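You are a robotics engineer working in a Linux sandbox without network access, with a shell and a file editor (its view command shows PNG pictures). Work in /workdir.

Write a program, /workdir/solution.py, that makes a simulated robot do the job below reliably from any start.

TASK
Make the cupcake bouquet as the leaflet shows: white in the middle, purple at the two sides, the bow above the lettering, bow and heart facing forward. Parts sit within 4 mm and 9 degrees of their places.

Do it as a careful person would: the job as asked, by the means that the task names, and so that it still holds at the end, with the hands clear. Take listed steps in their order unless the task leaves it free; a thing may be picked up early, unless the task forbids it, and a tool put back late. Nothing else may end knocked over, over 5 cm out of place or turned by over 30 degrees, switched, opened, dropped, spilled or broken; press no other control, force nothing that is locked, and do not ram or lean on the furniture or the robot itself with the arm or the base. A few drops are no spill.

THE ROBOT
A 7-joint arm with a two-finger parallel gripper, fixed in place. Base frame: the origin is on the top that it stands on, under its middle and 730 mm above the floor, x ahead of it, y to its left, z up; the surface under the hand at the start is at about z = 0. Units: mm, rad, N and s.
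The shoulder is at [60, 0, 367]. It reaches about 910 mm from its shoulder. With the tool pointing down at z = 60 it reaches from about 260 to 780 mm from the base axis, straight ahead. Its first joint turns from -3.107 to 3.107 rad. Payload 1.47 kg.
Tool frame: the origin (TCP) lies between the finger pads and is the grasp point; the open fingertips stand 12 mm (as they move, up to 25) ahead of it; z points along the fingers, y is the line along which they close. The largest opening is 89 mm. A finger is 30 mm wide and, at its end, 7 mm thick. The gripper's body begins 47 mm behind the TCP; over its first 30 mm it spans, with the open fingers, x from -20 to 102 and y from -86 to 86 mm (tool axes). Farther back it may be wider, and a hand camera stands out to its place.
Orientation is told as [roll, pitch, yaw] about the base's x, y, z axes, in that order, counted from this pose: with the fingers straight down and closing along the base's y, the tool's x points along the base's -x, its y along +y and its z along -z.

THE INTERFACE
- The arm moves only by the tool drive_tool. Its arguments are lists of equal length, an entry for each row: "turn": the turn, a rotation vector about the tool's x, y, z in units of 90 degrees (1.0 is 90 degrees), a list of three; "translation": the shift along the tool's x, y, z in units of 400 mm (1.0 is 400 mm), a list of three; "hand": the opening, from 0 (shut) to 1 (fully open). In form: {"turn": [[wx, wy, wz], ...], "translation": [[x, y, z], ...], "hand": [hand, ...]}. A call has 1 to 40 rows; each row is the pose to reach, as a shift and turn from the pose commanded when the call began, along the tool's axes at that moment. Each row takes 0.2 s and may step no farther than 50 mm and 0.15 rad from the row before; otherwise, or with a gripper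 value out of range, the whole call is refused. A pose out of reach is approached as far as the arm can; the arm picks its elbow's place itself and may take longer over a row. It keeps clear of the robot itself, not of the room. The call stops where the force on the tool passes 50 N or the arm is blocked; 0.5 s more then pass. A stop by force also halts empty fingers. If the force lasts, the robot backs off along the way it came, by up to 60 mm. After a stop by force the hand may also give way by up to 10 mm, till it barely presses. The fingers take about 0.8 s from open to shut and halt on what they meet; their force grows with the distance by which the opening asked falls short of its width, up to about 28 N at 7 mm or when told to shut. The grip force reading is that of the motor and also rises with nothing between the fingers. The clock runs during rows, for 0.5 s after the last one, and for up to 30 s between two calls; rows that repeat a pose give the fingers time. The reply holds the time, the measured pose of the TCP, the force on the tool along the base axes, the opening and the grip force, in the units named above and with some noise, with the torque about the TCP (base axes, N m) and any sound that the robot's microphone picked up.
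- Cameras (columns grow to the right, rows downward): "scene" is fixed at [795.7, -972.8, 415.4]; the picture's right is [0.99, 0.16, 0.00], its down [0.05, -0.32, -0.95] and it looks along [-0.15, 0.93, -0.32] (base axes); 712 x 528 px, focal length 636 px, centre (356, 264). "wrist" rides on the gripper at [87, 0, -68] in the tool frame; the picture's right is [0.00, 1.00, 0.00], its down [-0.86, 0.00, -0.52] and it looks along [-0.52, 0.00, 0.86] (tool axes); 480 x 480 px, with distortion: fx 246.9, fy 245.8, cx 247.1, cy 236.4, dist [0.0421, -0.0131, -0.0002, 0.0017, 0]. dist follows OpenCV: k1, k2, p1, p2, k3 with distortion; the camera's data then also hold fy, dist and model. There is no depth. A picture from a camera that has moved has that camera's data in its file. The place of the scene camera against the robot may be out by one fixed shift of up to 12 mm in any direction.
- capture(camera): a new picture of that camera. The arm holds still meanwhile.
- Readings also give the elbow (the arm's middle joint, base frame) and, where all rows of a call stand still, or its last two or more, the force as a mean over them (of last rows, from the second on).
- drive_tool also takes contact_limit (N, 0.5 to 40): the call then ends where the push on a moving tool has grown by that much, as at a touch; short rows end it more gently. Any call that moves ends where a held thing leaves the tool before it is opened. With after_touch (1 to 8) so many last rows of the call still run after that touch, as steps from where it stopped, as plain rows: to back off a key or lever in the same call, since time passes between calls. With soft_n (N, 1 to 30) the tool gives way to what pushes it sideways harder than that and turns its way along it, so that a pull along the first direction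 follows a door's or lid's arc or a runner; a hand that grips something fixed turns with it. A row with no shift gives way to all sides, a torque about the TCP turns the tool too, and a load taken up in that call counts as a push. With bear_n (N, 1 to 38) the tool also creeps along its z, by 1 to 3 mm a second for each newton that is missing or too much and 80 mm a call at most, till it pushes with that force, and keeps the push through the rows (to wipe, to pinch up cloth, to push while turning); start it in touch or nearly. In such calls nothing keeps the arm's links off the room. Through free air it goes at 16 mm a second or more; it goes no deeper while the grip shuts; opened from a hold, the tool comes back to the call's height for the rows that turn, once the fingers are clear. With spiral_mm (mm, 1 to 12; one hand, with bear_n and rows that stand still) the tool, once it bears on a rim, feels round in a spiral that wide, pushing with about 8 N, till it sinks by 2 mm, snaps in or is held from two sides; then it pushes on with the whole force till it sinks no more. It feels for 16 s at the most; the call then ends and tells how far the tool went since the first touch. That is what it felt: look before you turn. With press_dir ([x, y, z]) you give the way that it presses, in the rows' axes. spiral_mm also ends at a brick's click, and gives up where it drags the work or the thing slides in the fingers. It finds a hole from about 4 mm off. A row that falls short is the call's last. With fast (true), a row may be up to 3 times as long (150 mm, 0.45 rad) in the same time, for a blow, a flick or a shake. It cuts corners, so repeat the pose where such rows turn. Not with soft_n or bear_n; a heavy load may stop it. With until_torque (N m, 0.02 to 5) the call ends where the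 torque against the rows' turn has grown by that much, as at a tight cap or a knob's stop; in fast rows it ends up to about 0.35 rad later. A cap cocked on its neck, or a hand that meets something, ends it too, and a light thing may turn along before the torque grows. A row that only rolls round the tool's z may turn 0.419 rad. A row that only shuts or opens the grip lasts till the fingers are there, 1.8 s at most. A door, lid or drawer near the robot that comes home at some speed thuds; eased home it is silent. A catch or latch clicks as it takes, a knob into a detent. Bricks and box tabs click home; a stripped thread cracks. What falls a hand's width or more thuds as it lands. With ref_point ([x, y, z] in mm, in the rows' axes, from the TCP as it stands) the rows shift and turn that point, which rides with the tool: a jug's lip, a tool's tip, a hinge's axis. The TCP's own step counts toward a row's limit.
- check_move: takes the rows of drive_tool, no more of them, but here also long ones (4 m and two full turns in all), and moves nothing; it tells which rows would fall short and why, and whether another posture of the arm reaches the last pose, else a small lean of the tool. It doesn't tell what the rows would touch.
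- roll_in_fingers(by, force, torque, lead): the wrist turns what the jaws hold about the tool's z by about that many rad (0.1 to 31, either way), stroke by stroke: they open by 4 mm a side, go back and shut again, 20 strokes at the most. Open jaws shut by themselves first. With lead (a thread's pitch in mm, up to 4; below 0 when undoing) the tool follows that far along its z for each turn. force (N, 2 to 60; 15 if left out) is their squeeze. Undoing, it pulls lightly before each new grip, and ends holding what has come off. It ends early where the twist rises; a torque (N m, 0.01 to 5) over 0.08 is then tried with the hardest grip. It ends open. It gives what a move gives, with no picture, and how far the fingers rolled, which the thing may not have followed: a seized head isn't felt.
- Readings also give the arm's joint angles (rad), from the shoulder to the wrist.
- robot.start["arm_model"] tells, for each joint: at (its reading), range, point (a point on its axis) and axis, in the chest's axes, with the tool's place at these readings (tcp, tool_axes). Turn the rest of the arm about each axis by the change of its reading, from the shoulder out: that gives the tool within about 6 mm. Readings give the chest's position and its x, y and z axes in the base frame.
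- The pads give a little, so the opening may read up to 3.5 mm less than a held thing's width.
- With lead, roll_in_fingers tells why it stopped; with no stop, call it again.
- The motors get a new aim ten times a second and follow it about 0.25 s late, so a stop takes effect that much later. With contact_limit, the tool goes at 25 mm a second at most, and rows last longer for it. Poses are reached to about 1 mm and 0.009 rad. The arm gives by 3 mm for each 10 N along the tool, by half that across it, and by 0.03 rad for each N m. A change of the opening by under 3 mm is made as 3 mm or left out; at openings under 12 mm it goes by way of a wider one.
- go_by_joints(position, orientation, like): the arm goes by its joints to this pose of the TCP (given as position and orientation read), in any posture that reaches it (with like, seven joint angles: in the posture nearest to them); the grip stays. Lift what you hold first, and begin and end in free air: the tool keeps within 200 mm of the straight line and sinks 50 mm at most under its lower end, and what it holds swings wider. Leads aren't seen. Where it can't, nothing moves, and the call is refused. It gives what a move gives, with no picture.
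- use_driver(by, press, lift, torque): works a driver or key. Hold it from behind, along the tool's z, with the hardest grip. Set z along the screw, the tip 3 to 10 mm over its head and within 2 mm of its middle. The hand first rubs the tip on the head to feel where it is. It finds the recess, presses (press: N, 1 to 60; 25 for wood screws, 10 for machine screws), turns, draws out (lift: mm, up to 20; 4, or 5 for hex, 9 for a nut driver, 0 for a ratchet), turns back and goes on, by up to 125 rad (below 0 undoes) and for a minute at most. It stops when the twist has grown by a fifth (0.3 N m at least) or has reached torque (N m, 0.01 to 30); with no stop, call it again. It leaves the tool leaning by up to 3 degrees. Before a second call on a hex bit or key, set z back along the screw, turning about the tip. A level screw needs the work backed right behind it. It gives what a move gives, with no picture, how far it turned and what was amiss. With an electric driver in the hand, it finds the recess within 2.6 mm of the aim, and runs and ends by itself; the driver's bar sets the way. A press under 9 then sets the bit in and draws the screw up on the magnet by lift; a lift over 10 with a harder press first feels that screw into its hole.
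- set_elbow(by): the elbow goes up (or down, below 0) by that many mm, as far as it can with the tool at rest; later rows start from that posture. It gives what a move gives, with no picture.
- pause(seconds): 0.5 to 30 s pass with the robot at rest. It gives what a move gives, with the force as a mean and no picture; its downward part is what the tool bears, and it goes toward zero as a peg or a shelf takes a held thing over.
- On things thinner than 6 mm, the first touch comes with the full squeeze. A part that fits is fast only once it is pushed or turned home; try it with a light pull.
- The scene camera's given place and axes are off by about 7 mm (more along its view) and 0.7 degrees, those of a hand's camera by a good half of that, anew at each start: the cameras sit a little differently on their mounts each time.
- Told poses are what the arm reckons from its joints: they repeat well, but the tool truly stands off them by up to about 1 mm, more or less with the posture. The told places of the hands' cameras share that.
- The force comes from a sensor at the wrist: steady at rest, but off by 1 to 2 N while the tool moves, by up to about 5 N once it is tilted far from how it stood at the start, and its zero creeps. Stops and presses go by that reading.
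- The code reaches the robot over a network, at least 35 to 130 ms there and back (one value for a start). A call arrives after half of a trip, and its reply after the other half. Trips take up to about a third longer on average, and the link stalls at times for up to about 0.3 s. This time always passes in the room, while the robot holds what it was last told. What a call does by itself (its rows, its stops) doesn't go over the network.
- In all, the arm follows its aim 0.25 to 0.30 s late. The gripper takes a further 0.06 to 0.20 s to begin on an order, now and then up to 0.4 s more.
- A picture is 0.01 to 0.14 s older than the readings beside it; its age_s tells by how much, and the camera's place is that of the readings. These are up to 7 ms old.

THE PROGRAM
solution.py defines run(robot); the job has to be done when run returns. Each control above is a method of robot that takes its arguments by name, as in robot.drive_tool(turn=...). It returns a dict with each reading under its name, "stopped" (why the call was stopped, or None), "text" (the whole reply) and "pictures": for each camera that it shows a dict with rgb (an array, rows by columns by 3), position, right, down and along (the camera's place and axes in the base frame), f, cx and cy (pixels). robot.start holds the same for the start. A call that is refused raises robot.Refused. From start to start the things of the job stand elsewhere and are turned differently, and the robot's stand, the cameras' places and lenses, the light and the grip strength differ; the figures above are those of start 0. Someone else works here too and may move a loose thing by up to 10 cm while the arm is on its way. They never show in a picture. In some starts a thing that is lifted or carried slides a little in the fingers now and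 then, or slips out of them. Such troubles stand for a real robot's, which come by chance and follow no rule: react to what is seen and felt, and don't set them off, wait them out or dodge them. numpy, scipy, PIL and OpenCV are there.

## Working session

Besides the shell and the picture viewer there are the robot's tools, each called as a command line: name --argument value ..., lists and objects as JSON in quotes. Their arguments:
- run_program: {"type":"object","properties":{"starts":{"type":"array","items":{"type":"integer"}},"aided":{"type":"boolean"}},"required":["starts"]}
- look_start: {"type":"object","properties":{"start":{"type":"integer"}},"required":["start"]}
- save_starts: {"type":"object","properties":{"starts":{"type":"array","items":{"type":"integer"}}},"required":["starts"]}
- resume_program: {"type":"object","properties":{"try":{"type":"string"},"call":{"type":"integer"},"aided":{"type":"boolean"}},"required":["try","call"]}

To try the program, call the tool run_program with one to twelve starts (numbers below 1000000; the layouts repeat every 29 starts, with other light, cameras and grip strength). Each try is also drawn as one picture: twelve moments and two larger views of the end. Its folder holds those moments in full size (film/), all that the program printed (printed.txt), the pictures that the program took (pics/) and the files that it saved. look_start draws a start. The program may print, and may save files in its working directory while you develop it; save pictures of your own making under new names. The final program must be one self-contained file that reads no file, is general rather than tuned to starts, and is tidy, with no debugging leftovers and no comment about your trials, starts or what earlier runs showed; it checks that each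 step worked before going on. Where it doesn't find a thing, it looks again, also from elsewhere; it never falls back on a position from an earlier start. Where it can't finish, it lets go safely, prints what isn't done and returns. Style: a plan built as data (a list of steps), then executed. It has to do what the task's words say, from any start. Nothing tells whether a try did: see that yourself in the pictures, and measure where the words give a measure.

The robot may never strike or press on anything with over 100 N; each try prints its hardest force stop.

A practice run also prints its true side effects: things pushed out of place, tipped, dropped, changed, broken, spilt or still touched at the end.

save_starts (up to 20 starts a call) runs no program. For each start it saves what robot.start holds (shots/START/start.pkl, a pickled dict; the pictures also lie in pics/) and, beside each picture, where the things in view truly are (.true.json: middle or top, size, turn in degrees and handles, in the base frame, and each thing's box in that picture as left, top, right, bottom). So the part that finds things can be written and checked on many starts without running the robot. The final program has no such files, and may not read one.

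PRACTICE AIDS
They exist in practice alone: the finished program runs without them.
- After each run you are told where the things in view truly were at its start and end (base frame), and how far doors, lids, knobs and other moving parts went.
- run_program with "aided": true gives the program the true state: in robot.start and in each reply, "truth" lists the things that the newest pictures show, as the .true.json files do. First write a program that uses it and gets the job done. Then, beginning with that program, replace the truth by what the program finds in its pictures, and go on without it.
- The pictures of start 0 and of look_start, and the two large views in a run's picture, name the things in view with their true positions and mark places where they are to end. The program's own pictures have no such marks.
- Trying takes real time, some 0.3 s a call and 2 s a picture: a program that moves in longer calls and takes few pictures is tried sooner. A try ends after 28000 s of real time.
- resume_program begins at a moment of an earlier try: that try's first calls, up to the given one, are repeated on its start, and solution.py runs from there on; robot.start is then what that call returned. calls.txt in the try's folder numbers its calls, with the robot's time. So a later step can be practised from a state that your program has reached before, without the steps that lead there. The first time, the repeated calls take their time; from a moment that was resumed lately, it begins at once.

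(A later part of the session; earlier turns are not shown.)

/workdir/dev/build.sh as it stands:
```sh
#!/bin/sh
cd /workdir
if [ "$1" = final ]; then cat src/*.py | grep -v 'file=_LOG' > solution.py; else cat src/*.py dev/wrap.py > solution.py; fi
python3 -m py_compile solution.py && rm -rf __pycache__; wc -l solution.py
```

run_program --starts '[234,235,236,237,238,239,240,241,242,244,245,246]'

```text
start 234: the program ran to its end; ended at 433 s after 246 calls; force stops 0; side effects: none; picture: runs/074_start234/film.png
truly, at the start (base frame, mm): bouquet pot middle [382.0, -235.0, 59.0], turned 3.0 degrees; green stem cup middle [830.0, -281.0, 27.0], turned -180.0 degrees; green stem cup middle [720.0, -234.0, 20.0], turned -59.0 degrees; green stem cup middle [562.0, -514.0, 19.0], turned -9.0 degrees; green stem cup middle [637.0, -256.0, 29.0], turned 174.0 degrees; green stem cup middle [536.0, -207.0, 19.0], turned -38.0 degrees; green stem cup middle [560.0, -322.0, 29.0], turned 174.0 degrees; green stem cup middle [569.0, -435.0, 19.0], turned 156.0 degrees; white rose cupcake middle [125.0, -209.0, 28.0], turned 112.0 degrees; purple rose cupcake middle [28.0, -427.0, 24.0], turned -106.0 degrees; pink rose cupcake middle [190.0, -183.0, 28.0], turned -154.0 degrees; pink rose cupcake middle [-5.0, -262.0, 28.0], turned -107.0 degrees; purple rose cupcake middle [218.0, -251.0, 28.0], turned -60.0 degrees; pink rose cupcake middle [60.0, -236.0, 28.0], turned -13.0 degrees; pink rose cupcake middle [153.0, -278.0, 28.0], turned 34.0 degrees; pink bow pick middle [769.0, -344.0, 55.0], turned 174.0 degrees
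truly, at the end (base frame, mm): bouquet pot middle [382.0, -235.0, 59.0], turned 3.0 degrees; green stem cup middle [805.0, -346.0, 24.0], turned 175.0 degrees; green stem cup middle [418.0, -287.0, 99.0], turned 82.0 degrees; green stem cup middle [352.0, -290.0, 99.0], turned -39.0 degrees; green stem cup middle [346.0, -176.0, 99.0], turned 169.0 degrees; green stem cup middle [448.0, -228.0, 99.0], turned -22.0 degrees; green stem cup middle [412.0, -173.0, 99.0], turned -173.0 degrees; green stem cup middle [316.0, -235.0, 99.0], turned -173.0 degrees; white rose cupcake middle [125.0, -209.0, 28.0], turned 112.0 degrees; purple rose cupcake middle [28.0, -427.0, 24.0], turned -106.0 degrees; pink rose cupcake middle [190.0, -183.0, 28.0], turned -154.0 degrees; pink rose cupcake middle [-5.0, -262.0, 28.0], turned -107.0 degrees; purple rose cupcake middle [218.0, -251.0, 28.0], turned -60.0 degrees; pink rose cupcake middle [60.0, -236.0, 28.0], turned -13.0 degrees; pink rose cupcake middle [153.0, -278.0, 28.0], turned 34.0 degrees; pink bow pick middle [769.0, -344.0, 55.0], turned 174.0 degrees
Stopped because no stem cup can be gripped. Not done: stem cup (middle), purple cupcake (left), purple cupcake (right), pink cupcake (back left), pink cupcake (back right), pink cupcake (front left), pink cupcake (front right), white cupcake (middle), heart (back), bow (front).

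start 235: the program ran to its end; ended at 773 s after 558 calls; force stops 0; side effects: none; picture: runs/074_start235/film.png
truly, at the start (base frame, mm): bouquet pot middle [346.0, 301.0, 59.0], turned -90.0 degrees; green stem cup middle [136.0, 638.0, 19.0], turned -1.0 degrees; green stem cup middle [293.0, 607.0, 29.0], turned -93.0 degrees; green stem cup middle [367.0, 604.0, 29.0], turned -93.0 degrees; green stem cup middle [103.0, 475.0, 19.0], turned 69.0 degrees; green stem cup middle [187.0, 359.0, 19.0], turned -68.0 degrees; green stem cup middle [416.0, 456.0, 16.0], turned 137.0 degrees; green stem cup middle [364.0, 534.0, 29.0], turned -93.0 degrees; white rose cupcake middle [244.0, 52.0, 28.0], turned 175.0 degrees; purple rose cupcake middle [339.0, -56.0, 28.0], turned -139.0 degrees; pink rose cupcake middle [250.0, 121.0, 28.0], turned -91.0 degrees; pink rose cupcake middle [232.0, -88.0, 28.0], turned -44.0 degrees; purple rose cupcake middle [372.0, 144.0, 27.0], turned 95.0 degrees; pink rose cupcake middle [238.0, -18.0, 28.0], turned 50.0 degrees; pink rose cupcake middle [317.0, 45.0, 28.0], turned 97.0 degrees; pink bow pick middle [370.0, 674.0, 55.0], turned -93.0 degrees
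truly, at the end (base frame, mm): bouquet pot middle [346.0, 301.0, 59.0], turned -90.0 degrees; green stem cup middle [350.0, 235.0, 99.0], turned 14.0 degrees; green stem cup middle [349.0, 368.0, 99.0], turned -93.0 degrees; green stem cup middle [292.0, 334.0, 99.0], turned -93.0 degrees; green stem cup middle [407.0, 335.0, 99.0], turned 17.0 degrees; green stem cup middle [350.0, 301.0, 117.0], turned -38.0 degrees; green stem cup middle [292.0, 268.0, 99.0], turned 77.0 degrees; green stem cup middle [407.0, 268.0, 99.0], turned -111.0 degrees; white rose cupcake middle [350.0, 300.0, 145.0], turned -131.0 degrees; purple rose cupcake middle [350.0, 222.0, 124.0], turned -109.0 degrees; pink rose cupcake middle [419.0, 262.0, 124.0], turned -149.0 degrees; pink rose cupcake middle [280.0, 341.0, 124.0], turned 73.0 degrees; purple rose cupcake middle [349.0, 381.0, 124.0], turned -158.0 degrees; pink rose cupcake middle [281.0, 261.0, 124.0], turned 145.0 degrees; pink rose cupcake middle [418.0, 341.0, 124.0], turned -174.0 degrees; pink bow pick middle [252.0, 301.0, 112.0], turned -90.0 degrees

start 236: the program ran to its end; ended at 765 s after 583 calls; force stops 0; side effects: none; picture: runs/074_start236/film.png
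truly, at the start (base frame, mm): bouquet pot middle [317.0, 241.0, 59.0], turned -79.0 degrees; green stem cup middle [158.0, 710.0, 27.0], turned 109.0 degrees; green stem cup middle [109.0, 639.0, 20.0], turned -135.0 degrees; green stem cup middle [196.0, 551.0, 29.0], turned -105.0 degrees; green stem cup middle [91.0, 546.0, 27.0], turned -34.0 degrees; green stem cup middle [160.0, 274.0, 19.0], turned 88.0 degrees; green stem cup middle [321.0, 385.0, 19.0], turned 178.0 degrees; green stem cup middle [349.0, 466.0, 19.0], turned -129.0 degrees; white rose cupcake middle [190.0, -7.0, 28.0], turned -177.0 degrees; purple rose cupcake middle [267.0, -73.0, 28.0], turned -130.0 degrees; pink rose cupcake middle [66.0, 247.0, 24.0], turned 154.0 degrees; pink rose cupcake middle [251.0, -165.0, 28.0], turned -91.0 degrees; purple rose cupcake middle [261.0, 66.0, 28.0], turned 11.0 degrees; pink rose cupcake middle [193.0, -77.0, 28.0], turned 58.0 degrees; pink rose cupcake middle [264.0, -4.0, 28.0], turned 105.0 degrees; pink bow pick middle [214.0, 619.0, 55.0], turned -105.0 degrees
truly, at the end (base frame, mm): bouquet pot middle [317.0, 241.0, 59.0], turned -79.0 degrees; green stem cup middle [308.0, 306.0, 99.0], turned 88.0 degrees; green stem cup middle [270.0, 198.0, 99.0], turned -112.0 degrees; green stem cup middle [371.0, 284.0, 99.0], turned -51.0 degrees; green stem cup middle [321.0, 241.0, 117.0], turned -96.0 degrees; green stem cup middle [258.0, 263.0, 99.0], turned 101.0 degrees; green stem cup middle [333.0, 176.0, 99.0], turned 164.0 degrees; green stem cup middle [383.0, 219.0, 99.0], turned -146.0 degrees; white rose cupcake middle [321.0, 241.0, 145.0], turned -106.0 degrees; purple rose cupcake middle [306.0, 320.0, 124.0], turned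 -40.0 degrees; pink rose cupcake middle [396.0, 214.0, 124.0], turned 113.0 degrees; pink rose cupcake middle [382.0, 293.0, 124.0], turned -9.0 degrees; purple rose cupcake middle [336.0, 162.0, 124.0], turned 3.0 degrees; pink rose cupcake middle [260.0, 189.0, 124.0], turned 134.0 degrees; pink rose cupcake middle [245.0, 267.0, 124.0], turned 160.0 degrees; pink bow pick middle [225.0, 223.0, 112.0], turned -80.0 degrees

start 237: the program ran to its end; ended at 650 s after 487 calls; force stops 0; side effects: none; picture: runs/074_start237/film.png
truly, at the start (base frame, mm): bouquet pot middle [356.0, -272.0, 59.0], turned -176.0 degrees; green stem cup middle [710.0, -181.0, 29.0], turned -180.0 degrees; green stem cup middle [640.0, -181.0, 29.0], turned -180.0 degrees; green stem cup middle [531.0, -426.0, 19.0], turned -64.0 degrees; green stem cup middle [570.0, -181.0, 29.0], turned -180.0 degrees; green stem cup middle [475.0, -62.0, 19.0], turned -159.0 degrees; green stem cup middle [473.0, -238.0, 20.0], turned -105.0 degrees; green stem cup middle [570.0, -255.0, 29.0], turned -180.0 degrees; white rose cupcake middle [101.0, -250.0, 28.0], turned 115.0 degrees; purple rose cupcake middle [69.0, -347.0, 28.0], turned 162.0 degrees; pink rose cupcake middle [344.0, -114.0, 24.0], turned 72.0 degrees; pink rose cupcake middle [-26.0, -309.0, 28.0], turned -104.0 degrees; purple rose cupcake middle [196.0, -288.0, 28.0], turned -57.0 degrees; pink rose cupcake middle [38.0, -280.0, 28.0], turned -10.0 degrees; pink rose cupcake middle [132.0, -317.0, 28.0], turned 37.0 degrees; pink bow pick middle [710.0, -255.0, 55.0], turned -180.0 degrees
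truly, at the end (base frame, mm): bouquet pot middle [356.0, -272.0, 59.0], turned -176.0 degrees; green stem cup middle [356.0, -275.0, 117.0], turned 93.0 degrees; green stem cup middle [392.0, -331.0, 99.0], turned -175.0 degrees; green stem cup middle [326.0, -335.0, 99.0], turned -59.0 degrees; green stem cup middle [385.0, -216.0, 99.0], turned 155.0 degrees; green stem cup middle [319.0, -220.0, 99.0], turned -130.0 degrees; green stem cup middle [290.0, -279.0, 99.0], turned -128.0 degrees; green stem cup middle [422.0, -271.0, 99.0], turned 151.0 degrees; white rose cupcake middle [356.0, -276.0, 145.0], turned 143.0 degrees; purple rose cupcake middle [276.0, -280.0, 124.0], turned -164.0 degrees; pink rose cupcake middle [313.0, -208.0, 124.0], turned 1.0 degrees; pink rose cupcake middle [319.0, -347.0, 124.0], turned -20.0 degrees; purple rose cupcake middle [436.0, -270.0, 124.0], turned -8.0 degrees; pink rose cupcake middle [391.0, -203.0, 124.0], turned 86.0 degrees; pink rose cupcake middle [399.0, -343.0, 124.0], turned 104.0 degrees; pink bow pick middle [350.0, -178.0, 112.0], turned -176.0 degrees

start 238: the program ran to its end; ended at 668 s after 514 calls; force stops 0; side effects: none; picture: runs/074_start238/film.png
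truly, at the start (base frame, mm): bouquet pot middle [463.0, -109.0, 59.0], turned -120.0 degrees; green stem cup middle [576.0, 279.0, 19.0], turned 52.0 degrees; green stem cup middle [406.0, 211.0, 19.0], turned -82.0 degrees; green stem cup middle [694.0, 162.0, 27.0], turned -31.0 degrees; green stem cup middle [604.0, 104.0, 29.0], turned -136.0 degrees; green stem cup middle [555.0, 55.0, 29.0], turned -136.0 degrees; green stem cup middle [606.0, 2.0, 29.0], turned -136.0 degrees; green stem cup middle [699.0, 16.0, 16.0], turned -149.0 degrees; white rose cupcake middle [165.0, -195.0, 28.0], turned 131.0 degrees; purple rose cupcake middle [306.0, -371.0, 24.0], turned -61.0 degrees; pink rose cupcake middle [217.0, -149.0, 28.0], turned -135.0 degrees; pink rose cupcake middle [59.0, -287.0, 28.0], turned -88.0 degrees; purple rose cupcake middle [295.0, -225.0, 28.0], turned 87.0 degrees; pink rose cupcake middle [112.0, -241.0, 28.0], turned 6.0 degrees; pink rose cupcake middle [213.0, -251.0, 28.0], turned 53.0 degrees; pink bow pick middle [756.0, 149.0, 55.0], turned -136.0 degrees
truly, at the end (base frame, mm): bouquet pot middle [463.0, -109.0, 59.0], turned -120.0 degrees; green stem cup middle [499.0, -168.0, 99.0], turned 22.0 degrees; green stem cup middle [433.0, -53.0, 99.0], turned -102.0 degrees; green stem cup middle [466.0, -111.0, 117.0], turned 30.0 degrees; green stem cup middle [432.0, -168.0, 99.0], turned 119.0 degrees; green stem cup middle [500.0, -53.0, 99.0], turned -168.0 degrees; green stem cup middle [533.0, -111.0, 99.0], turned 147.0 degrees; green stem cup middle [400.0, -110.0, 99.0], turned -25.0 degrees; white rose cupcake middle [467.0, -111.0, 145.0], turned -157.0 degrees; purple rose cupcake middle [424.0, -179.0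, 124.0], turned -20.0 degrees; pink rose cupcake middle [386.0, -110.0, 124.0], turned -156.0 degrees; pink rose cupcake middle [505.0, -180.0, 124.0], turned 45.0 degrees; purple rose cupcake middle [507.0, -41.0, 124.0], turned 123.0 degrees; pink rose cupcake middle [427.0, -41.0, 124.0], turned 136.0 degrees; pink rose cupcake middle [546.0, -111.0, 124.0], turned 50.0 degrees; pink bow pick middle [382.0, -62.0, 112.0], turned 60.0 degrees

start 239: the program ran to its end; ended at 722 s after 549 calls; force stops 0; side effects: none; picture: runs/074_start239/film.png
truly, at the start (base frame, mm): bouquet pot middle [339.0, 144.0, 59.0], turned -121.0 degrees; green stem cup middle [608.0, 414.0, 29.0], turned -125.0 degrees; green stem cup middle [567.0, 357.0, 29.0], turned -125.0 degrees; green stem cup middle [699.0, 198.0, 19.0], turned -161.0 degrees; green stem cup middle [527.0, 300.0, 29.0], turned -125.0 degrees; green stem cup middle [486.0, 242.0, 29.0], turned -125.0 degrees; green stem cup middle [478.0, -3.0, 19.0], turned 3.0 degrees; green stem cup middle [646.0, 122.0, 19.0], turned 18.0 degrees; white rose cupcake middle [216.0, -87.0, 28.0], turned 126.0 degrees; purple rose cupcake middle [185.0, -229.0, 28.0], turned -144.0 degrees; pink rose cupcake middle [273.0, -46.0, 28.0], turned -140.0 degrees; pink rose cupcake middle [102.0, -168.0, 28.0], turned -93.0 degrees; purple rose cupcake middle [539.0, -78.0, 24.0], turned 150.0 degrees; pink rose cupcake middle [159.0, -127.0, 28.0], turned 1.0 degrees; pink rose cupcake middle [311.0, -128.0, 28.0], turned 174.0 degrees; pink bow pick middle [668.0, 371.0, 55.0], turned -125.0 degrees
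truly, at the end (base frame, mm): bouquet pot middle [339.0, 144.0, 59.0], turned -121.0 degrees; green stem cup middle [275.0, 143.0, 99.0], turned 156.0 degrees; green stem cup middle [408.0, 141.0, 99.0], turned -121.0 degrees; green stem cup middle [376.0, 199.0, 99.0], turned -65.0 degrees; green stem cup middle [374.0, 84.0, 99.0], turned -164.0 degrees; green stem cup middle [309.0, 200.0, 99.0], turned -109.0 degrees; green stem cup middle [307.0, 85.0, 99.0], turned 12.0 degrees; green stem cup middle [341.0, 142.0, 117.0], turned 33.0 degrees; white rose cupcake middle [343.0, 141.0, 145.0], turned -134.0 degrees; purple rose cupcake middle [300.0, 73.0, 124.0], turned -122.0 degrees; pink rose cupcake middle [380.0, 72.0, 124.0], turned -139.0 degrees; pink rose cupcake middle [303.0, 211.0, 124.0], turned 42.0 degrees; purple rose cupcake middle [383.0, 210.0, 124.0], turned -137.0 degrees; pink rose cupcake middle [261.0, 143.0, 124.0], turned 141.0 degrees; pink rose cupcake middle [422.0, 140.0, 124.0], turned -107.0 degrees; pink bow pick middle [258.0, 192.0, 112.0], turned -121.0 degrees

start 240: the program ran to its end; ended at 764 s after 584 calls; force stops 0; side effects: none; picture: runs/074_start240/film.png
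truly, at the start (base frame, mm): bouquet pot middle [403.0, 106.0, 59.0], turned 82.0 degrees; green stem cup middle [307.0, 569.0, 27.0], turned -34.0 degrees; green stem cup middle [98.0, 359.0, 19.0], turned 149.0 degrees; green stem cup middle [404.0, 443.0, 29.0], turned -83.0 degrees; green stem cup middle [339.0, 365.0, 29.0], turned -83.0 degrees; green stem cup middle [250.0, 180.0, 19.0], turned -118.0 degrees; green stem cup middle [420.0, 304.0, 29.0], turned -83.0 degrees; green stem cup middle [412.0, 374.0, 29.0], turned -83.0 degrees; white rose cupcake middle [183.0, -107.0, 28.0], turned 179.0 degrees; purple rose cupcake middle [509.0, -223.0, 24.0], turned 129.0 degrees; pink rose cupcake middle [184.0, -37.0, 28.0], turned -87.0 degrees; pink rose cupcake middle [181.0, -247.0, 28.0], turned -40.0 degrees; purple rose cupcake middle [258.0, -38.0, 28.0], turned 7.0 degrees; pink rose cupcake middle [182.0, -177.0, 28.0], turned 54.0 degrees; pink rose cupcake middle [438.0, -84.0, 24.0], turned 175.0 degrees; pink bow pick middle [395.0, 513.0, 55.0], turned -83.0 degrees
truly, at the end (base frame, mm): bouquet pot middle [403.0, 106.0, 59.0], turned 82.0 degrees; green stem cup middle [409.0, 172.0, 99.0], turned -81.0 degrees; green stem cup middle [338.0, 82.0, 99.0], turned 105.0 degrees; green stem cup middle [390.0, 41.0, 99.0], turned 154.0 degrees; green stem cup middle [461.0, 131.0, 99.0], turned -31.0 degrees; green stem cup middle [400.0, 107.0, 117.0], turned -95.0 degrees; green stem cup middle [348.0, 147.0, 99.0], turned -135.0 degrees; green stem cup middle [452.0, 65.0, 99.0], turned -77.0 degrees; white rose cupcake middle [399.0, 106.0, 145.0], turned -130.0 degrees; purple rose cupcake middle [389.0, 27.0, 124.0], turned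 -13.0 degrees; pink rose cupcake middle [474.0, 136.0, 124.0], turned -76.0 degrees; pink rose cupcake middle [337.0, 156.0, 124.0], turned 98.0 degrees; purple rose cupcake middle [411.0, 185.0, 124.0], turned 28.0 degrees; pink rose cupcake middle [325.0, 77.0, 124.0], turned 147.0 degrees; pink rose cupcake middle [463.0, 57.0, 124.0], turned 152.0 degrees; pink bow pick middle [496.0, 93.0, 112.0], turned 82.0 degrees

start 241: the program ran to its end; ended at 718 s after 551 calls; force stops 0; side effects: none; picture: runs/074_start241/film.png
truly, at the start (base frame, mm): bouquet pot middle [459.0, -31.0, 59.0], turned 37.0 degrees; green stem cup middle [664.0, 306.0, 29.0], turned -137.0 degrees; green stem cup middle [612.0, 258.0, 29.0], turned -137.0 degrees; green stem cup middle [793.0, 21.0, 19.0], turned 86.0 degrees; green stem cup middle [561.0, 210.0, 29.0], turned -137.0 degrees; green stem cup middle [510.0, 162.0, 29.0], turned -137.0 degrees; green stem cup middle [560.0, 108.0, 29.0], turned -137.0 degrees; green stem cup middle [641.0, 47.0, 19.0], turned -127.0 degrees; white rose cupcake middle [232.0, -147.0, 28.0], turned 140.0 degrees; purple rose cupcake middle [355.0, -421.0, 24.0], turned -42.0 degrees; pink rose cupcake middle [277.0, -93.0, 28.0], turned -126.0 degrees; pink rose cupcake middle [143.0, -255.0, 28.0], turned -79.0 degrees; purple rose cupcake middle [350.0, -126.0, 28.0], turned 61.0 degrees; pink rose cupcake middle [187.0, -201.0, 28.0], turned 15.0 degrees; pink rose cupcake middle [438.0, -236.0, 24.0], turned -106.0 degrees; pink bow pick middle [714.0, 251.0, 55.0], turned -137.0 degrees
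truly, at the end (base frame, mm): bouquet pot middle [459.0, -31.0, 59.0], turned 37.0 degrees; green stem cup middle [518.0, -54.0, 99.0], turned 175.0 degrees; green stem cup middle [465.0, -94.0, 99.0], turned 171.0 degrees; green stem cup middle [456.0, -28.0, 117.0], turned 133.0 degrees; green stem cup middle [448.0, 38.0, 99.0], turned -166.0 degrees; green stem cup middle [395.0, -3.0, 99.0], turned -58.0 degrees; green stem cup middle [404.0, -68.0, 99.0], turned 174.0 degrees; green stem cup middle [509.0, 12.0, 99.0], turned -107.0 degrees; white rose cupcake middle [456.0, -29.0, 145.0], turned 143.0 degrees; purple rose cupcake middle [520.0, 21.0, 124.0], turned 68.0 degrees; pink rose cupcake middle [530.0, -59.0, 124.0], turned -120.0 degrees; pink rose cupcake middle [446.0, 51.0, 124.0], turned 33.0 degrees; purple rose cupcake middle [393.0, -76.0, 124.0], turned 146.0 degrees; pink rose cupcake middle [467.0, -107.0, 124.0], turned 114.0 degrees; pink rose cupcake middle [382.0, 4.0, 124.0], turned -39.0 degrees; pink bow pick middle [515.0, -105.0, 112.0], turned -143.0 degrees

start 242: the program ran to its end; ended at 747 s after 537 calls; force stops 0; side effects: none; picture: runs/074_start242/film.png
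truly, at the start (base frame, mm): bouquet pot middle [466.0, -189.0, 59.0], turned 176.0 degrees; green stem cup middle [701.0, -86.0, 19.0], turned 19.0 degrees; green stem cup middle [740.0, -181.0, 29.0], turned -180.0 degrees; green stem cup middle [740.0, -255.0, 29.0], turned -180.0 degrees; green stem cup middle [670.0, -181.0, 29.0], turned -180.0 degrees; green stem cup middle [600.0, -181.0, 29.0], turned -180.0 degrees; green stem cup middle [600.0, -255.0, 29.0], turned -180.0 degrees; green stem cup middle [559.0, -353.0, 19.0], turned 117.0 degrees; white rose cupcake middle [194.0, -248.0, 28.0], turned 63.0 degrees; purple rose cupcake middle [98.0, -283.0, 28.0], turned 110.0 degrees; pink rose cupcake middle [376.0, -43.0, 24.0], turned 7.0 degrees; pink rose cupcake middle [69.0, -185.0, 28.0], turned -156.0 degrees; purple rose cupcake middle [222.0, -346.0, 28.0], turned -109.0 degrees; pink rose cupcake middle [131.0, -217.0, 28.0], turned -62.0 degrees; pink rose cupcake middle [160.0, -314.0, 28.0], turned -15.0 degrees; pink bow pick middle [810.0, -255.0, 55.0], turned -180.0 degrees
truly, at the end (base frame, mm): bouquet pot middle [378.0, -156.0, 59.0], turned 175.0 degrees; green stem cup middle [444.0, -165.0, 99.0], turned 41.0 degrees; green stem cup middle [350.0, -100.0, 99.0], turned 51.0 degrees; green stem cup middle [378.0, -159.0, 117.0], turned -43.0 degrees; green stem cup middle [416.0, -105.0, 99.0], turned 146.0 degrees; green stem cup middle [340.0, -214.0, 99.0], turned 133.0 degrees; green stem cup middle [312.0, -154.0, 99.0], turned 175.0 degrees; green stem cup middle [406.0, -220.0, 99.0], turned 145.0 degrees; white rose cupcake middle [377.0, -159.0, 145.0], turned 88.0 degrees; purple rose cupcake middle [298.0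, -153.0, 124.0], turned 98.0 degrees; pink rose cupcake middle [412.0, -232.0, 124.0], turned -42.0 degrees; pink rose cupcake middle [344.0, -87.0, 124.0], turned -54.0 degrees; purple rose cupcake middle [458.0, -166.0, 124.0], turned -97.0 degrees; pink rose cupcake middle [423.0, -93.0, 124.0], turned -21.0 degrees; pink rose cupcake middle [333.0, -225.0, 124.0], turned 41.0 degrees; pink bow pick middle [386.0, -63.0, 112.0], turned 175.0 degrees

start 244: the program ran to its end; ended at 672 s after 514 calls; force stops 0; side effects: none; picture: runs/074_start244/film.png
truly, at the start (base frame, mm): bouquet pot middle [470.0, -49.0, 59.0], turned 53.0 degrees; green stem cup middle [553.0, 379.0, 19.0], turned -124.0 degrees; green stem cup middle [477.0, 203.0, 19.0], turned -93.0 degrees; green stem cup middle [668.0, 166.0, 29.0], turned -135.0 degrees; green stem cup middle [566.0, 169.0, 29.0], turned -135.0 degrees; green stem cup middle [517.0, 120.0, 29.0], turned -135.0 degrees; green stem cup middle [643.0, -23.0, 19.0], turned 29.0 degrees; green stem cup middle [619.0, 117.0, 29.0], turned -135.0 degrees; white rose cupcake middle [223.0, -130.0, 28.0], turned 145.0 degrees; purple rose cupcake middle [258.0, -375.0, 24.0], turned 50.0 degrees; pink rose cupcake middle [262.0, -72.0, 28.0], turned -121.0 degrees; pink rose cupcake middle [152.0, -310.0, 26.0], turned -112.0 degrees; purple rose cupcake middle [301.0, -144.0, 28.0], turned 74.0 degrees; pink rose cupcake middle [183.0, -187.0, 28.0], turned 20.0 degrees; pink rose cupcake middle [406.0, -228.0, 24.0], turned -124.0 degrees; pink bow pick middle [718.0, 216.0, 55.0], turned -135.0 degrees
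truly, at the end (base frame, mm): bouquet pot middle [470.0, -49.0, 59.0], turned 53.0 degrees; green stem cup middle [494.0, -108.0, 99.0], turned -173.0 degrees; green stem cup middle [468.0, -47.0, 117.0], turned -131.0 degrees; green stem cup middle [534.0, -55.0, 99.0], turned -69.0 degrees; green stem cup middle [402.0, -39.0, 99.0], turned -150.0 degrees; green stem cup middle [442.0, 14.0, 99.0], turned -167.0 degrees; green stem cup middle [508.0, 6.0, 99.0], turned 52.0 degrees; green stem cup middle [428.0, -100.0, 99.0], turned 118.0 degrees; white rose cupcake middle [468.0, -47.0, 145.0], turned -178.0 degrees; purple rose cupcake middle [420.0, -111.0, 124.0], turned 34.0 degrees; pink rose cupcake middle [547.0, -57.0, 124.0], turned -96.0 degrees; pink rose cupcake middle [437.0, 26.0, 124.0], turned 18.0 degrees; purple rose cupcake middle [516.0, 17.0, 124.0], turned 102.0 degrees; pink rose cupcake middle [499.0, -121.0, 124.0], turned 120.0 degrees; pink rose cupcake middle [388.0, -37.0, 124.0], turned -76.0 degrees; pink bow pick middle [545.0, -105.0, 112.0], turned 53.0 degrees

start 245: the program ran to its end; ended at 852 s after 604 calls; force stops 0; side effects: none; picture: runs/074_start245/film.png
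truly, at the start (base frame, mm): bouquet pot middle [355.0, -318.0, 59.0], turned 101.0 degrees; green stem cup middle [680.0, -64.0, 19.0], turned 159.0 degrees; green stem cup middle [658.0, -134.0, 16.0], turned 120.0 degrees; green stem cup middle [636.0, -391.0, 19.0], turned -72.0 degrees; green stem cup middle [570.0, -181.0, 29.0], turned -180.0 degrees; green stem cup middle [500.0, -181.0, 29.0], turned -180.0 degrees; green stem cup middle [451.0, -485.0, 19.0], turned 45.0 degrees; green stem cup middle [612.0, -255.0, 23.0], turned -95.0 degrees; white rose cupcake middle [89.0, -254.0, 28.0], turned 78.0 degrees; purple rose cupcake middle [5.0, -311.0, 28.0], turned 125.0 degrees; pink rose cupcake middle [326.0, -108.0, 24.0], turned -157.0 degrees; pink rose cupcake middle [-48.0, -224.0, 28.0], turned -141.0 degrees; purple rose cupcake middle [147.0, -360.0, 28.0], turned -66.0 degrees; pink rose cupcake middle [21.0, -239.0, 28.0], turned -47.0 degrees; pink rose cupcake middle [73.0, -326.0, 28.0], turned 0.0 degrees; pink bow pick middle [710.0, -255.0, 55.0], turned -180.0 degrees
truly, at the end (base frame, mm): bouquet pot middle [293.0, -306.0, 59.0], turned 105.0 degrees; green stem cup middle [354.0, -325.0, 99.0], turned 157.0 degrees; green stem cup middle [291.0, -307.0, 117.0], turned -122.0 degrees; green stem cup middle [243.0, -354.0, 99.0], turned -113.0 degrees; green stem cup middle [307.0, -372.0, 99.0], turned 168.0 degrees; green stem cup middle [274.0, -243.0, 99.0], turned 157.0 degrees; green stem cup middle [226.0, -289.0, 99.0], turned -26.0 degrees; green stem cup middle [338.0, -261.0, 99.0], turned -139.0 degrees; white rose cupcake middle [290.0, -306.0, 145.0], turned 122.0 degrees; purple rose cupcake middle [271.0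, -230.0, 124.0], turned -112.0 degrees; pink rose cupcake middle [214.0, -286.0, 124.0], turned -179.0 degrees; pink rose cupcake middle [367.0, -329.0, 124.0], turned -52.0 degrees; purple rose cupcake middle [311.0, -385.0, 124.0], turned 35.0 degrees; pink rose cupcake middle [348.0, -251.0, 124.0], turned 62.0 degrees; pink rose cupcake middle [233.0, -363.0, 124.0], turned 27.0 degrees; pink bow pick middle [384.0, -283.0, 112.0], turned 105.0 degrees

start 246: the program ran to its end; ended at 709 s after 544 calls; force stops 0; side effects: none; picture: runs/074_start246/film.png
truly, at the start (base frame, mm): bouquet pot middle [405.0, -31.0, 59.0], turned -135.0 degrees; green stem cup middle [595.0, 361.0, 19.0], turned 149.0 degrees; green stem cup middle [678.0, 137.0, 29.0], turned -112.0 degrees; green stem cup middle [747.0, 110.0, 29.0], turned -112.0 degrees; green stem cup middle [652.0, 73.0, 29.0], turned -112.0 degrees; green stem cup middle [626.0, 8.0, 29.0], turned -112.0 degrees; green stem cup middle [662.0, -53.0, 15.0], turned -1.0 degrees; green stem cup middle [721.0, 45.0, 29.0], turned -112.0 degrees; white rose cupcake middle [209.0, -167.0, 28.0], turned 131.0 degrees; purple rose cupcake middle [273.0, -365.0, 24.0], turned 43.0 degrees; pink rose cupcake middle [261.0, -120.0, 28.0], turned -135.0 degrees; pink rose cupcake middle [104.0, -259.0, 28.0], turned -88.0 degrees; purple rose cupcake middle [493.0, -139.0, 24.0], turned -149.0 degrees; pink rose cupcake middle [156.0, -213.0, 28.0], turned 6.0 degrees; pink rose cupcake middle [287.0, -203.0, 28.0], turned 145.0 degrees; pink bow pick middle [773.0, 175.0, 55.0], turned -112.0 degrees
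truly, at the end (base frame, mm): bouquet pot middle [405.0, -31.0, 59.0], turned -135.0 degrees; green stem cup middle [425.0, -97.0, 99.0], turned 106.0 degrees; green stem cup middle [471.0, -50.0, 99.0], turned -98.0 degrees; green stem cup middle [343.0, -17.0, 99.0], turned -51.0 degrees; green stem cup middle [453.0, 14.0, 99.0], turned -43.0 degrees; green stem cup middle [360.0, -81.0, 99.0], turned -81.0 degrees; green stem cup middle [407.0, -33.0, 117.0], turned 76.0 degrees; green stem cup middle [389.0, 31.0, 99.0], turned 10.0 degrees; white rose cupcake middle [406.0, -33.0, 145.0], turned 179.0 degrees; purple rose cupcake middle [351.0, -90.0, 124.0], turned 134.0 degrees; pink rose cupcake middle [330.0, -12.0, 124.0], turned -42.0 degrees; pink rose cupcake middle [428.0, -111.0, 124.0], turned 15.0 degrees; purple rose cupcake middle [463.0, 24.0, 124.0], turned -89.0 degrees; pink rose cupcake middle [387.0, 44.0, 124.0], turned 101.0 degrees; pink rose cupcake middle [484.0, -53.0, 124.0], turned -146.0 degrees; pink bow pick middle [338.0, 35.0, 112.0], turned -135.0 degrees
```

View /workdir/runs/074_start234/film.png

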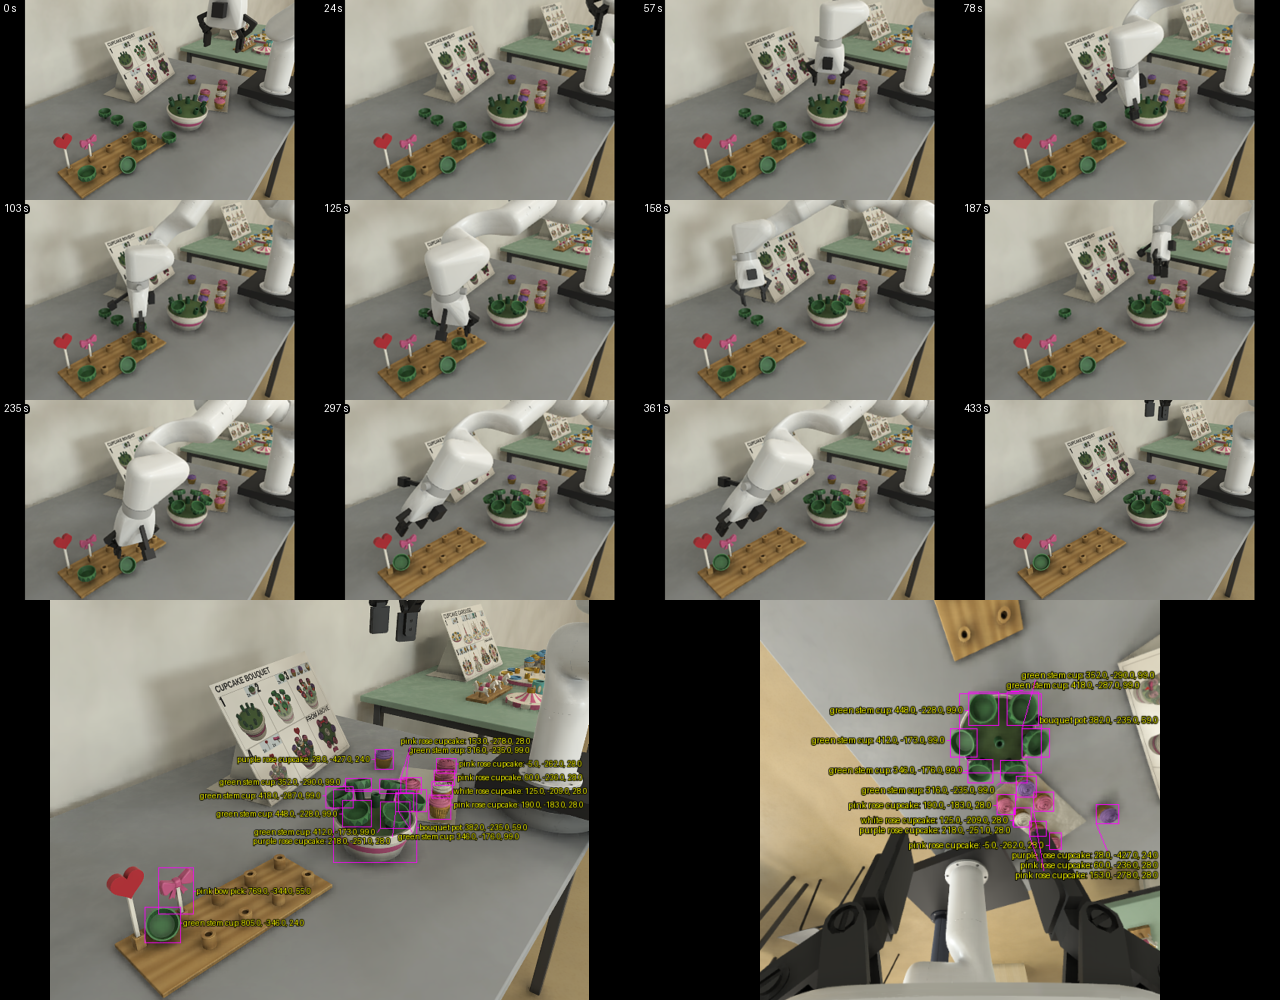

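```bash
cd /workdir; tail -62 runs/074_start238/calls.txt | cut -c1-110 | head -10; cat src/30_shapes.py
```

```text
453 588.3 s go_by_joints
454 590.2 s go_by_joints
455 591.4 s go_by_joints
456 592.5 s go_by_joints
457 593.6 s go_by_joints
458 593.6 s capture
459 593.8 s capture
460 597.9 s drive_tool
461 598.0 s capture
462 599.3 s drive_tool


# ---------------------------------------------------------------- shapes, made of convex parts

DIRECTIONS = np.array([Z, -Z] + [about(2, a) @ about(1, b) @ Z for a in around(24) for b in around(24)[1:12]])
FAR = 45.0  # clearances above this are not told apart


class Part:
    """A convex piece of a thing. The outlines of traced parts are sought in the pictures.

    A part of the colour 'hollow' is the dark mouth of an opening and is seen from one side only.
    """

    def __init__(self, points, colour=None, traced=True, facing=None, layer=0):
        self.points, self.colour, self.facing, self.layer = points, colour, facing, layer
        self.traced = traced and colour is not None
        self.centre = (points.min(0) + points.max(0)) / 2
        self.radius = norm(points - self.centre, axis=1).max()
        self.support = (points @ DIRECTIONS.T).max(0)

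    def moved(self, t):
        facing = None if self.facing is None else t[:3, :3] @ self.facing
        return Part(apply(t, self.points), self.colour, self.traced, facing, self.layer)


def lathe(*profile, sides=32):
    return np.array([(r * math.cos(a), r * math.sin(a), z) for r, z in profile for a in around(sides)])


def block(xs, ys, zs):
    return np.array(list(itertools.product(xs, ys, zs)), float)


def slab(outline, thickness, side=1, bevel=0):
    outline = np.array(outline, float)
    face = outline - unit(outline - outline.mean(0)) * bevel
    return np.array([(side * x, y * s, z) for ring, y in ((outline, thickness / 2 - bevel), (face, thickness / 2))
                     for x, z in ring for s in (1, -1)])


class Kind:
    """A sort of thing. Its frame has the origin at its foot and z along its axis."""

    def __init__(self, name, parts, middle):
        self.name, self.parts, self.middle = name, parts, np.array([0, 0, middle], float)
        self.radius = max(norm(p.points - self.middle, axis=1).max() for p in parts)


class Thing:
    def __init__(self, kind, at):
        self.kind, self.pose = kind, at

    @property
    def middle(self):
        return apply(self.pose, self.kind.middle)

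    @property
    def axis(self):
        return self.pose[:3, 2]

    @property
    def tilt(self):
        return angle_between(self.axis, Z)


def socket(azimuth, radius, height, tilt):
    """The frame of a socket's mouth on the pot, whose lettering faces -y."""
    return turn(2, (azimuth + 90) * DEG) @ pose((0, -radius, height), about(0, tilt * DEG))


ROUND_SOCKETS = {'right': socket(0, 66.2, 99.9, 24), 'back right': socket(60, 66.2, 99.9, 24),
                 'back left': socket(120, 66.2, 99.9, 24), 'left': socket(180, 66.2, 99.9, 24),
                 'front left': socket(240, 66.2, 99.9, 24), 'front right': socket(300, 66.2, 99.9, 24),
                 'middle': socket(0, 0, 117.5, 0)}
SQUARE_SOCKETS = {'back': socket(90, 66.8, 96.9, 0) @ turn(2, math.pi), 'front': socket(270, 81.4, 92.3, 35)}
SOCKETS = {**ROUND_SOCKETS, **SQUARE_SOCKETS}


def pot_parts():
    parts = [Part(lathe((66, 0), (81, 62), (81, 69))),
             Part(lathe((74.7, 69.0), (56, 80), (38, 87), (19, 91.5), sides=64), 'olive', layer=-20)]
    for name, mouth in SOCKETS.items():
        if name in ROUND_SOCKETS:
            tube, hole = lathe((8.5, -24), (8.5, 0)), lathe((4.6, -2.7))
        else:
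            tube, hole = block((-6.5, 6.5), (-6.5, 6.5), (-25, 0)), block((-3.25, 3.25), (-3.25, 3.25), [-2.2])
        parts += [Part(apply(mouth, tube), 'green', traced=False),
                  Part(apply(mouth, hole), 'hollow', facing=mouth[:3, 2])]
    return parts


def cupcake(colour):
    return Kind(colour + ' cupcake', [Part(lathe((17.5, 0), (24.4, 27), (23.4, 30)), 'golden'),
                                      Part(lathe((23.2, 32.4), (23.6, 34.2), (21.6, 40), (12, 46)), colour)], 28)


@functools.cache
def as_seated(kind):
    """What shows of a part in its place: a cupcake's foot is hidden, and its foil case mirrors the cup."""
    if kind not in CUPCAKES:
        return kind
    case, cake = lathe((20.3, 11), (23.9, 25)), lathe((23.9, 25), (24.4, 27), (23.4, 30))
    return Kind(kind.name, [Part(case), Part(cake, 'golden'), kind.parts[1]], 28)


def shaft(length):
    return Part(block((-STICK / 2, STICK / 2), (-STICK / 2, STICK / 2), (0, length)), 'white')


STICK = 5.6
HEART_LOBE = [(0, 92.6), (22.3, 115), (24.7, 122.6), (22.2, 129.6), (17.5, 133.1),
              (12.2, 134.6), (6.5, 132.4), (0, 127)]
BOW_WING = [(2.8, 74.5), (21.8, 65.6), (27, 70), (27.1, 88), (22.7, 90.8), (3.3, 82.4)]
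BOW_KNOT = [(x, z) for x in (-5.2, 5.2) for z in (71.6, 83.4)]
BOW_TAIL = [(1.7, 73), (6.3, 54.5), (16.4, 55.1), (5.7, 73.4)]
SHEET = pose((0, -96, 0), about(0, 59 * DEG))
POSTS = [(x, y) for x in (-70, 0, 70, 140) for y in (-37, 37)] + [(-145, 37)]

POT = Kind('pot', pot_parts(), 80)
CUP = Kind('stem cup', [Part(lathe((4, 0), (4, 20)), 'green'), Part(lathe((24.8, 20.2), (25.1, 36.2)), 'green'),
                        Part(lathe((22.6, 36.2)), 'hollow', facing=Z)], 28.5)
CUPCAKES = WHITE, PINK, PURPLE = cupcake('white'), cupcake('pink'), cupcake('purple')
HEART = Kind('heart', [shaft(94)] + [Part(slab(HEART_LOBE, 12, side), 'red') for side in (1, -1)], 120)
BOW = Kind('bow', [shaft(72), Part(slab(BOW_KNOT, 13.4, bevel=2.2), 'pink')]
           + [Part(points, 'pink') for side in (1, -1)
              for points in (slab(BOW_WING, 11.4, side, 2.2), slab(BOW_TAIL, 2.8, side))], 78)
PICKS = HEART, BOW
BULK = {CUP: [(6, 7), (28, 27)], HEART: [(5, 6), (30, 8), (55, 8), (80, 10), (115, 29)],  # balls: height, radius
        BOW: [(5, 6), (30, 8), (77, 31)], **{kind: [(14, 23), (28, 26)] for kind in CUPCAKES}}
RACK = Kind('rack', [Part(block((-170, 170), (-70, 70), (0, 8)), 'wood', layer=-200)]
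            + [Part(lathe((10, 8), (10, 30), sides=12) + (x, y, 0), 'wood', traced=False) for x, y in POSTS], 8)
LEAFLET = Kind('leaflet', [Part(np.r_[apply(SHEET, block((-218, 218), (-4, 310), (0, 6))),
                                      block((-218, 218), [102], [0])], layer=-40)], 130)
FINGERS = Kind('fingers', [part for s in (1, -1) for part in (
    Part(block((-14.8, 14.8), (s * 44.4, s * 52), (-12, 12.1)), 'black'),
    Part(block((-20, 20), (s * 41, s * 65), (-28, -8)), layer=100))], 0)
STAND = Thing(Kind('stand', [Part(points) for points in (
    block((-130, 141), (-126, 216), (85, 119)), lathe((112, 0), (112, 85)),
    lathe((64, 119), (52, 300)) + (60, 0, 0), lathe((80, 300), (80, 430)) + (60, 0, 0),
    lathe((32, 119), (32, 1500)) + (-100, 170, 0))], 200), np.eye(4))


def clearance(centres, radii, things):
    """The least gap between balls (..., k) and the table or any of the things."""
    radii = np.broadcast_to(radii, centres.shape[:-1]).ravel()
    flat = centres.reshape(-1, 3)
    gap = np.minimum(flat[:, 2] - radii, FAR)
    for thing in things:
        near = np.flatnonzero(norm(flat - thing.middle, axis=1) - radii - thing.kind.radius < gap)
        local = apply(inv(thing.pose), flat[near])
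        for part in thing.kind.parts:
            close = norm(local - part.centre, axis=1) - radii[near] - part.radius < gap[near]
            if part.facing is None and close.any():
                i = near[close]
                gap[i] = np.minimum(gap[i], (local[close] @ DIRECTIONS.T - part.support).max(1) - radii[i])
    return gap.reshape(centres.shape[:-1]).min(-1)
```

```bash
cd /workdir; dev/build.sh; awk '$2>255 && $2<300' runs/074_start234/calls.txt | tr '\n' ';' | cut -c1-1200
```

```text
2141 solution.py
186 256.4 s drive_tool;187 256.4 s capture;188 257.6 s drive_tool;189 261.0 s drive_tool;190 261.1 s capture;191 262.1 s drive_tool;192 263.9 s drive_tool;193 264.0 s capture;194 265.7 s drive_tool;195 268.4 s go_by_joints;196 270.1 s go_by_joints;197 270.2 s capture;198 272.8 s go_by_joints;199 272.9 s capture;200 276.1 s go_by_joints;201 276.1 s capture;202 279.6 s go_by_joints;203 279.7 s capture;204 296.8 s go_by_joints;205 296.9 s capture;
```

run_program --starts '[234,238,241]'

```text
start 234: the program ran to its end; ended at 734 s after 566 calls; force stops 0; side effects: none; picture: runs/075_start234/film.png
truly, at the start (base frame, mm): bouquet pot middle [382.0, -235.0, 59.0], turned 3.0 degrees; green stem cup middle [830.0, -281.0, 27.0], turned -180.0 degrees; green stem cup middle [720.0, -234.0, 20.0], turned -59.0 degrees; green stem cup middle [562.0, -514.0, 19.0], turned -9.0 degrees; green stem cup middle [637.0, -256.0, 29.0], turned 174.0 degrees; green stem cup middle [536.0, -207.0, 19.0], turned -38.0 degrees; green stem cup middle [560.0, -322.0, 29.0], turned 174.0 degrees; green stem cup middle [569.0, -435.0, 19.0], turned 156.0 degrees; white rose cupcake middle [125.0, -209.0, 28.0], turned 112.0 degrees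; purple rose cupcake middle [28.0, -427.0, 24.0], turned -106.0 degrees; pink rose cupcake middle [190.0, -183.0, 28.0], turned -154.0 degrees; pink rose cupcake middle [-5.0, -262.0, 28.0], turned -107.0 degrees; purple rose cupcake middle [218.0, -251.0, 28.0], turned -60.0 degrees; pink rose cupcake middle [60.0, -236.0, 28.0], turned -13.0 degrees; pink rose cupcake middle [153.0, -278.0, 28.0], turned 34.0 degrees; pink bow pick middle [769.0, -344.0, 55.0], turned 174.0 degrees
truly, at the end (base frame, mm): bouquet pot middle [382.0, -235.0, 59.0], turned 3.0 degrees; green stem cup middle [382.0, -232.0, 117.0], turned 79.0 degrees; green stem cup middle [418.0, -288.0, 99.0], turned -122.0 degrees; green stem cup middle [351.0, -291.0, 99.0], turned -34.0 degrees; green stem cup middle [316.0, -235.0, 99.0], turned 66.0 degrees; green stem cup middle [448.0, -228.0, 99.0], turned -30.0 degrees; green stem cup middle [346.0, -176.0, 99.0], turned -131.0 degrees; green stem cup middle [412.0, -172.0, 99.0], turned -175.0 degrees; white rose cupcake middle [382.0, -233.0, 145.0], turned -162.0 degrees; purple rose cupcake middle [302.0, -236.0, 124.0], turned -12.0 degrees; pink rose cupcake middle [425.0, -299.0, 124.0], turned -159.0 degrees; pink rose cupcake middle [418.0, -159.0, 124.0], turned -9.0 degrees; purple rose cupcake middle [462.0, -227.0, 124.0], turned -33.0 degrees; pink rose cupcake middle [345.0, -302.0, 124.0], turned 86.0 degrees; pink rose cupcake middle [339.0, -165.0, 124.0], turned 106.0 degrees; pink bow pick middle [386.0, -328.0, 112.0], turned 3.0 degrees

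start 238: the program ran to its end; ended at 667 s after 508 calls; force stops 0; side effects: none; picture: runs/075_start238/film.png
truly, at the start (base frame, mm): bouquet pot middle [463.0, -109.0, 59.0], turned -120.0 degrees; green stem cup middle [576.0, 279.0, 19.0], turned 52.0 degrees; green stem cup middle [406.0, 211.0, 19.0], turned -82.0 degrees; green stem cup middle [694.0, 162.0, 27.0], turned -31.0 degrees; green stem cup middle [604.0, 104.0, 29.0], turned -136.0 degrees; green stem cup middle [555.0, 55.0, 29.0], turned -136.0 degrees; green stem cup middle [606.0, 2.0, 29.0], turned -136.0 degrees; green stem cup middle [699.0, 16.0, 16.0], turned -149.0 degrees; white rose cupcake middle [165.0, -195.0, 28.0], turned 131.0 degrees; purple rose cupcake middle [306.0, -371.0, 24.0], turned -61.0 degrees; pink rose cupcake middle [217.0, -149.0, 28.0], turned -135.0 degrees; pink rose cupcake middle [59.0, -287.0, 28.0], turned -88.0 degrees; purple rose cupcake middle [295.0, -225.0, 28.0], turned 87.0 degrees; pink rose cupcake middle [112.0, -241.0, 28.0], turned 6.0 degrees; pink rose cupcake middle [213.0, -251.0, 28.0], turned 53.0 degrees; pink bow pick middle [756.0, 149.0, 55.0], turned -136.0 degrees
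truly, at the end (base frame, mm): bouquet pot middle [463.0, -109.0, 59.0], turned -120.0 degrees; green stem cup middle [433.0, -168.0, 99.0], turned -79.0 degrees; green stem cup middle [433.0, -53.0, 99.0], turned -101.0 degrees; green stem cup middle [400.0, -110.0, 99.0], turned -44.0 degrees; green stem cup middle [499.0, -168.0, 99.0], turned -159.0 degrees; green stem cup middle [500.0, -53.0, 99.0], turned 178.0 degrees; green stem cup middle [533.0, -111.0, 99.0], turned 145.0 degrees; green stem cup middle [466.0, -110.0, 117.0], turned 89.0 degrees; white rose cupcake middle [466.0, -110.0, 145.0], turned -137.0 degrees; purple rose cupcake middle [426.0, -179.0, 124.0], turned -18.0 degrees; pink rose cupcake middle [387.0, -110.0, 124.0], turned -158.0 degrees; pink rose cupcake middle [546.0, -112.0, 124.0], turned -21.0 degrees; purple rose cupcake middle [506.0, -41.0, 124.0], turned 118.0 degrees; pink rose cupcake middle [427.0, -41.0, 124.0], turned 104.0 degrees; pink rose cupcake middle [505.0, -181.0, 124.0], turned 126.0 degrees; pink bow pick middle [382.0, -62.0, 112.0], turned 60.0 degrees

start 241: the program ran to its end; ended at 647 s after 514 calls; force stops 0; side effects: none; picture: runs/075_start241/film.png
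truly, at the start (base frame, mm): bouquet pot middle [459.0, -31.0, 59.0], turned 37.0 degrees; green stem cup middle [664.0, 306.0, 29.0], turned -137.0 degrees; green stem cup middle [612.0, 258.0, 29.0], turned -137.0 degrees; green stem cup middle [793.0, 21.0, 19.0], turned 86.0 degrees; green stem cup middle [561.0, 210.0, 29.0], turned -137.0 degrees; green stem cup middle [510.0, 162.0, 29.0], turned -137.0 degrees; green stem cup middle [560.0, 108.0, 29.0], turned -137.0 degrees; green stem cup middle [641.0, 47.0, 19.0], turned -127.0 degrees; white rose cupcake middle [232.0, -147.0, 28.0], turned 140.0 degrees; purple rose cupcake middle [355.0, -421.0, 24.0], turned -42.0 degrees; pink rose cupcake middle [277.0, -93.0, 28.0], turned -126.0 degrees; pink rose cupcake middle [143.0, -255.0, 28.0], turned -79.0 degrees; purple rose cupcake middle [350.0, -126.0, 28.0], turned 61.0 degrees; pink rose cupcake middle [187.0, -201.0, 28.0], turned 15.0 degrees; pink rose cupcake middle [438.0, -236.0, 24.0], turned -106.0 degrees; pink bow pick middle [714.0, 251.0, 55.0], turned -137.0 degrees
truly, at the end (base frame, mm): bouquet pot middle [459.0, -31.0, 59.0], turned 37.0 degrees; green stem cup middle [518.0, -54.0, 99.0], turned -171.0 degrees; green stem cup middle [465.0, -94.0, 99.0], turned 172.0 degrees; green stem cup middle [456.0, -28.0, 117.0], turned 134.0 degrees; green stem cup middle [448.0, 38.0, 99.0], turned -174.0 degrees; green stem cup middle [404.0, -69.0, 99.0], turned -176.0 degrees; green stem cup middle [395.0, -3.0, 99.0], turned -89.0 degrees; green stem cup middle [509.0, 12.0, 99.0], turned -105.0 degrees; white rose cupcake middle [455.0, -28.0, 145.0], turned 132.0 degrees; purple rose cupcake middle [520.0, 21.0, 124.0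], turned 59.0 degrees; pink rose cupcake middle [530.0, -59.0, 124.0], turned -118.0 degrees; pink rose cupcake middle [447.0, 51.0, 124.0], turned 40.0 degrees; purple rose cupcake middle [392.0, -77.0, 124.0], turned 140.0 degrees; pink rose cupcake middle [467.0, -108.0, 124.0], turned 64.0 degrees; pink rose cupcake middle [383.0, 4.0, 124.0], turned -43.0 degrees; pink bow pick middle [515.0, -106.0, 112.0], turned 37.0 degrees
```

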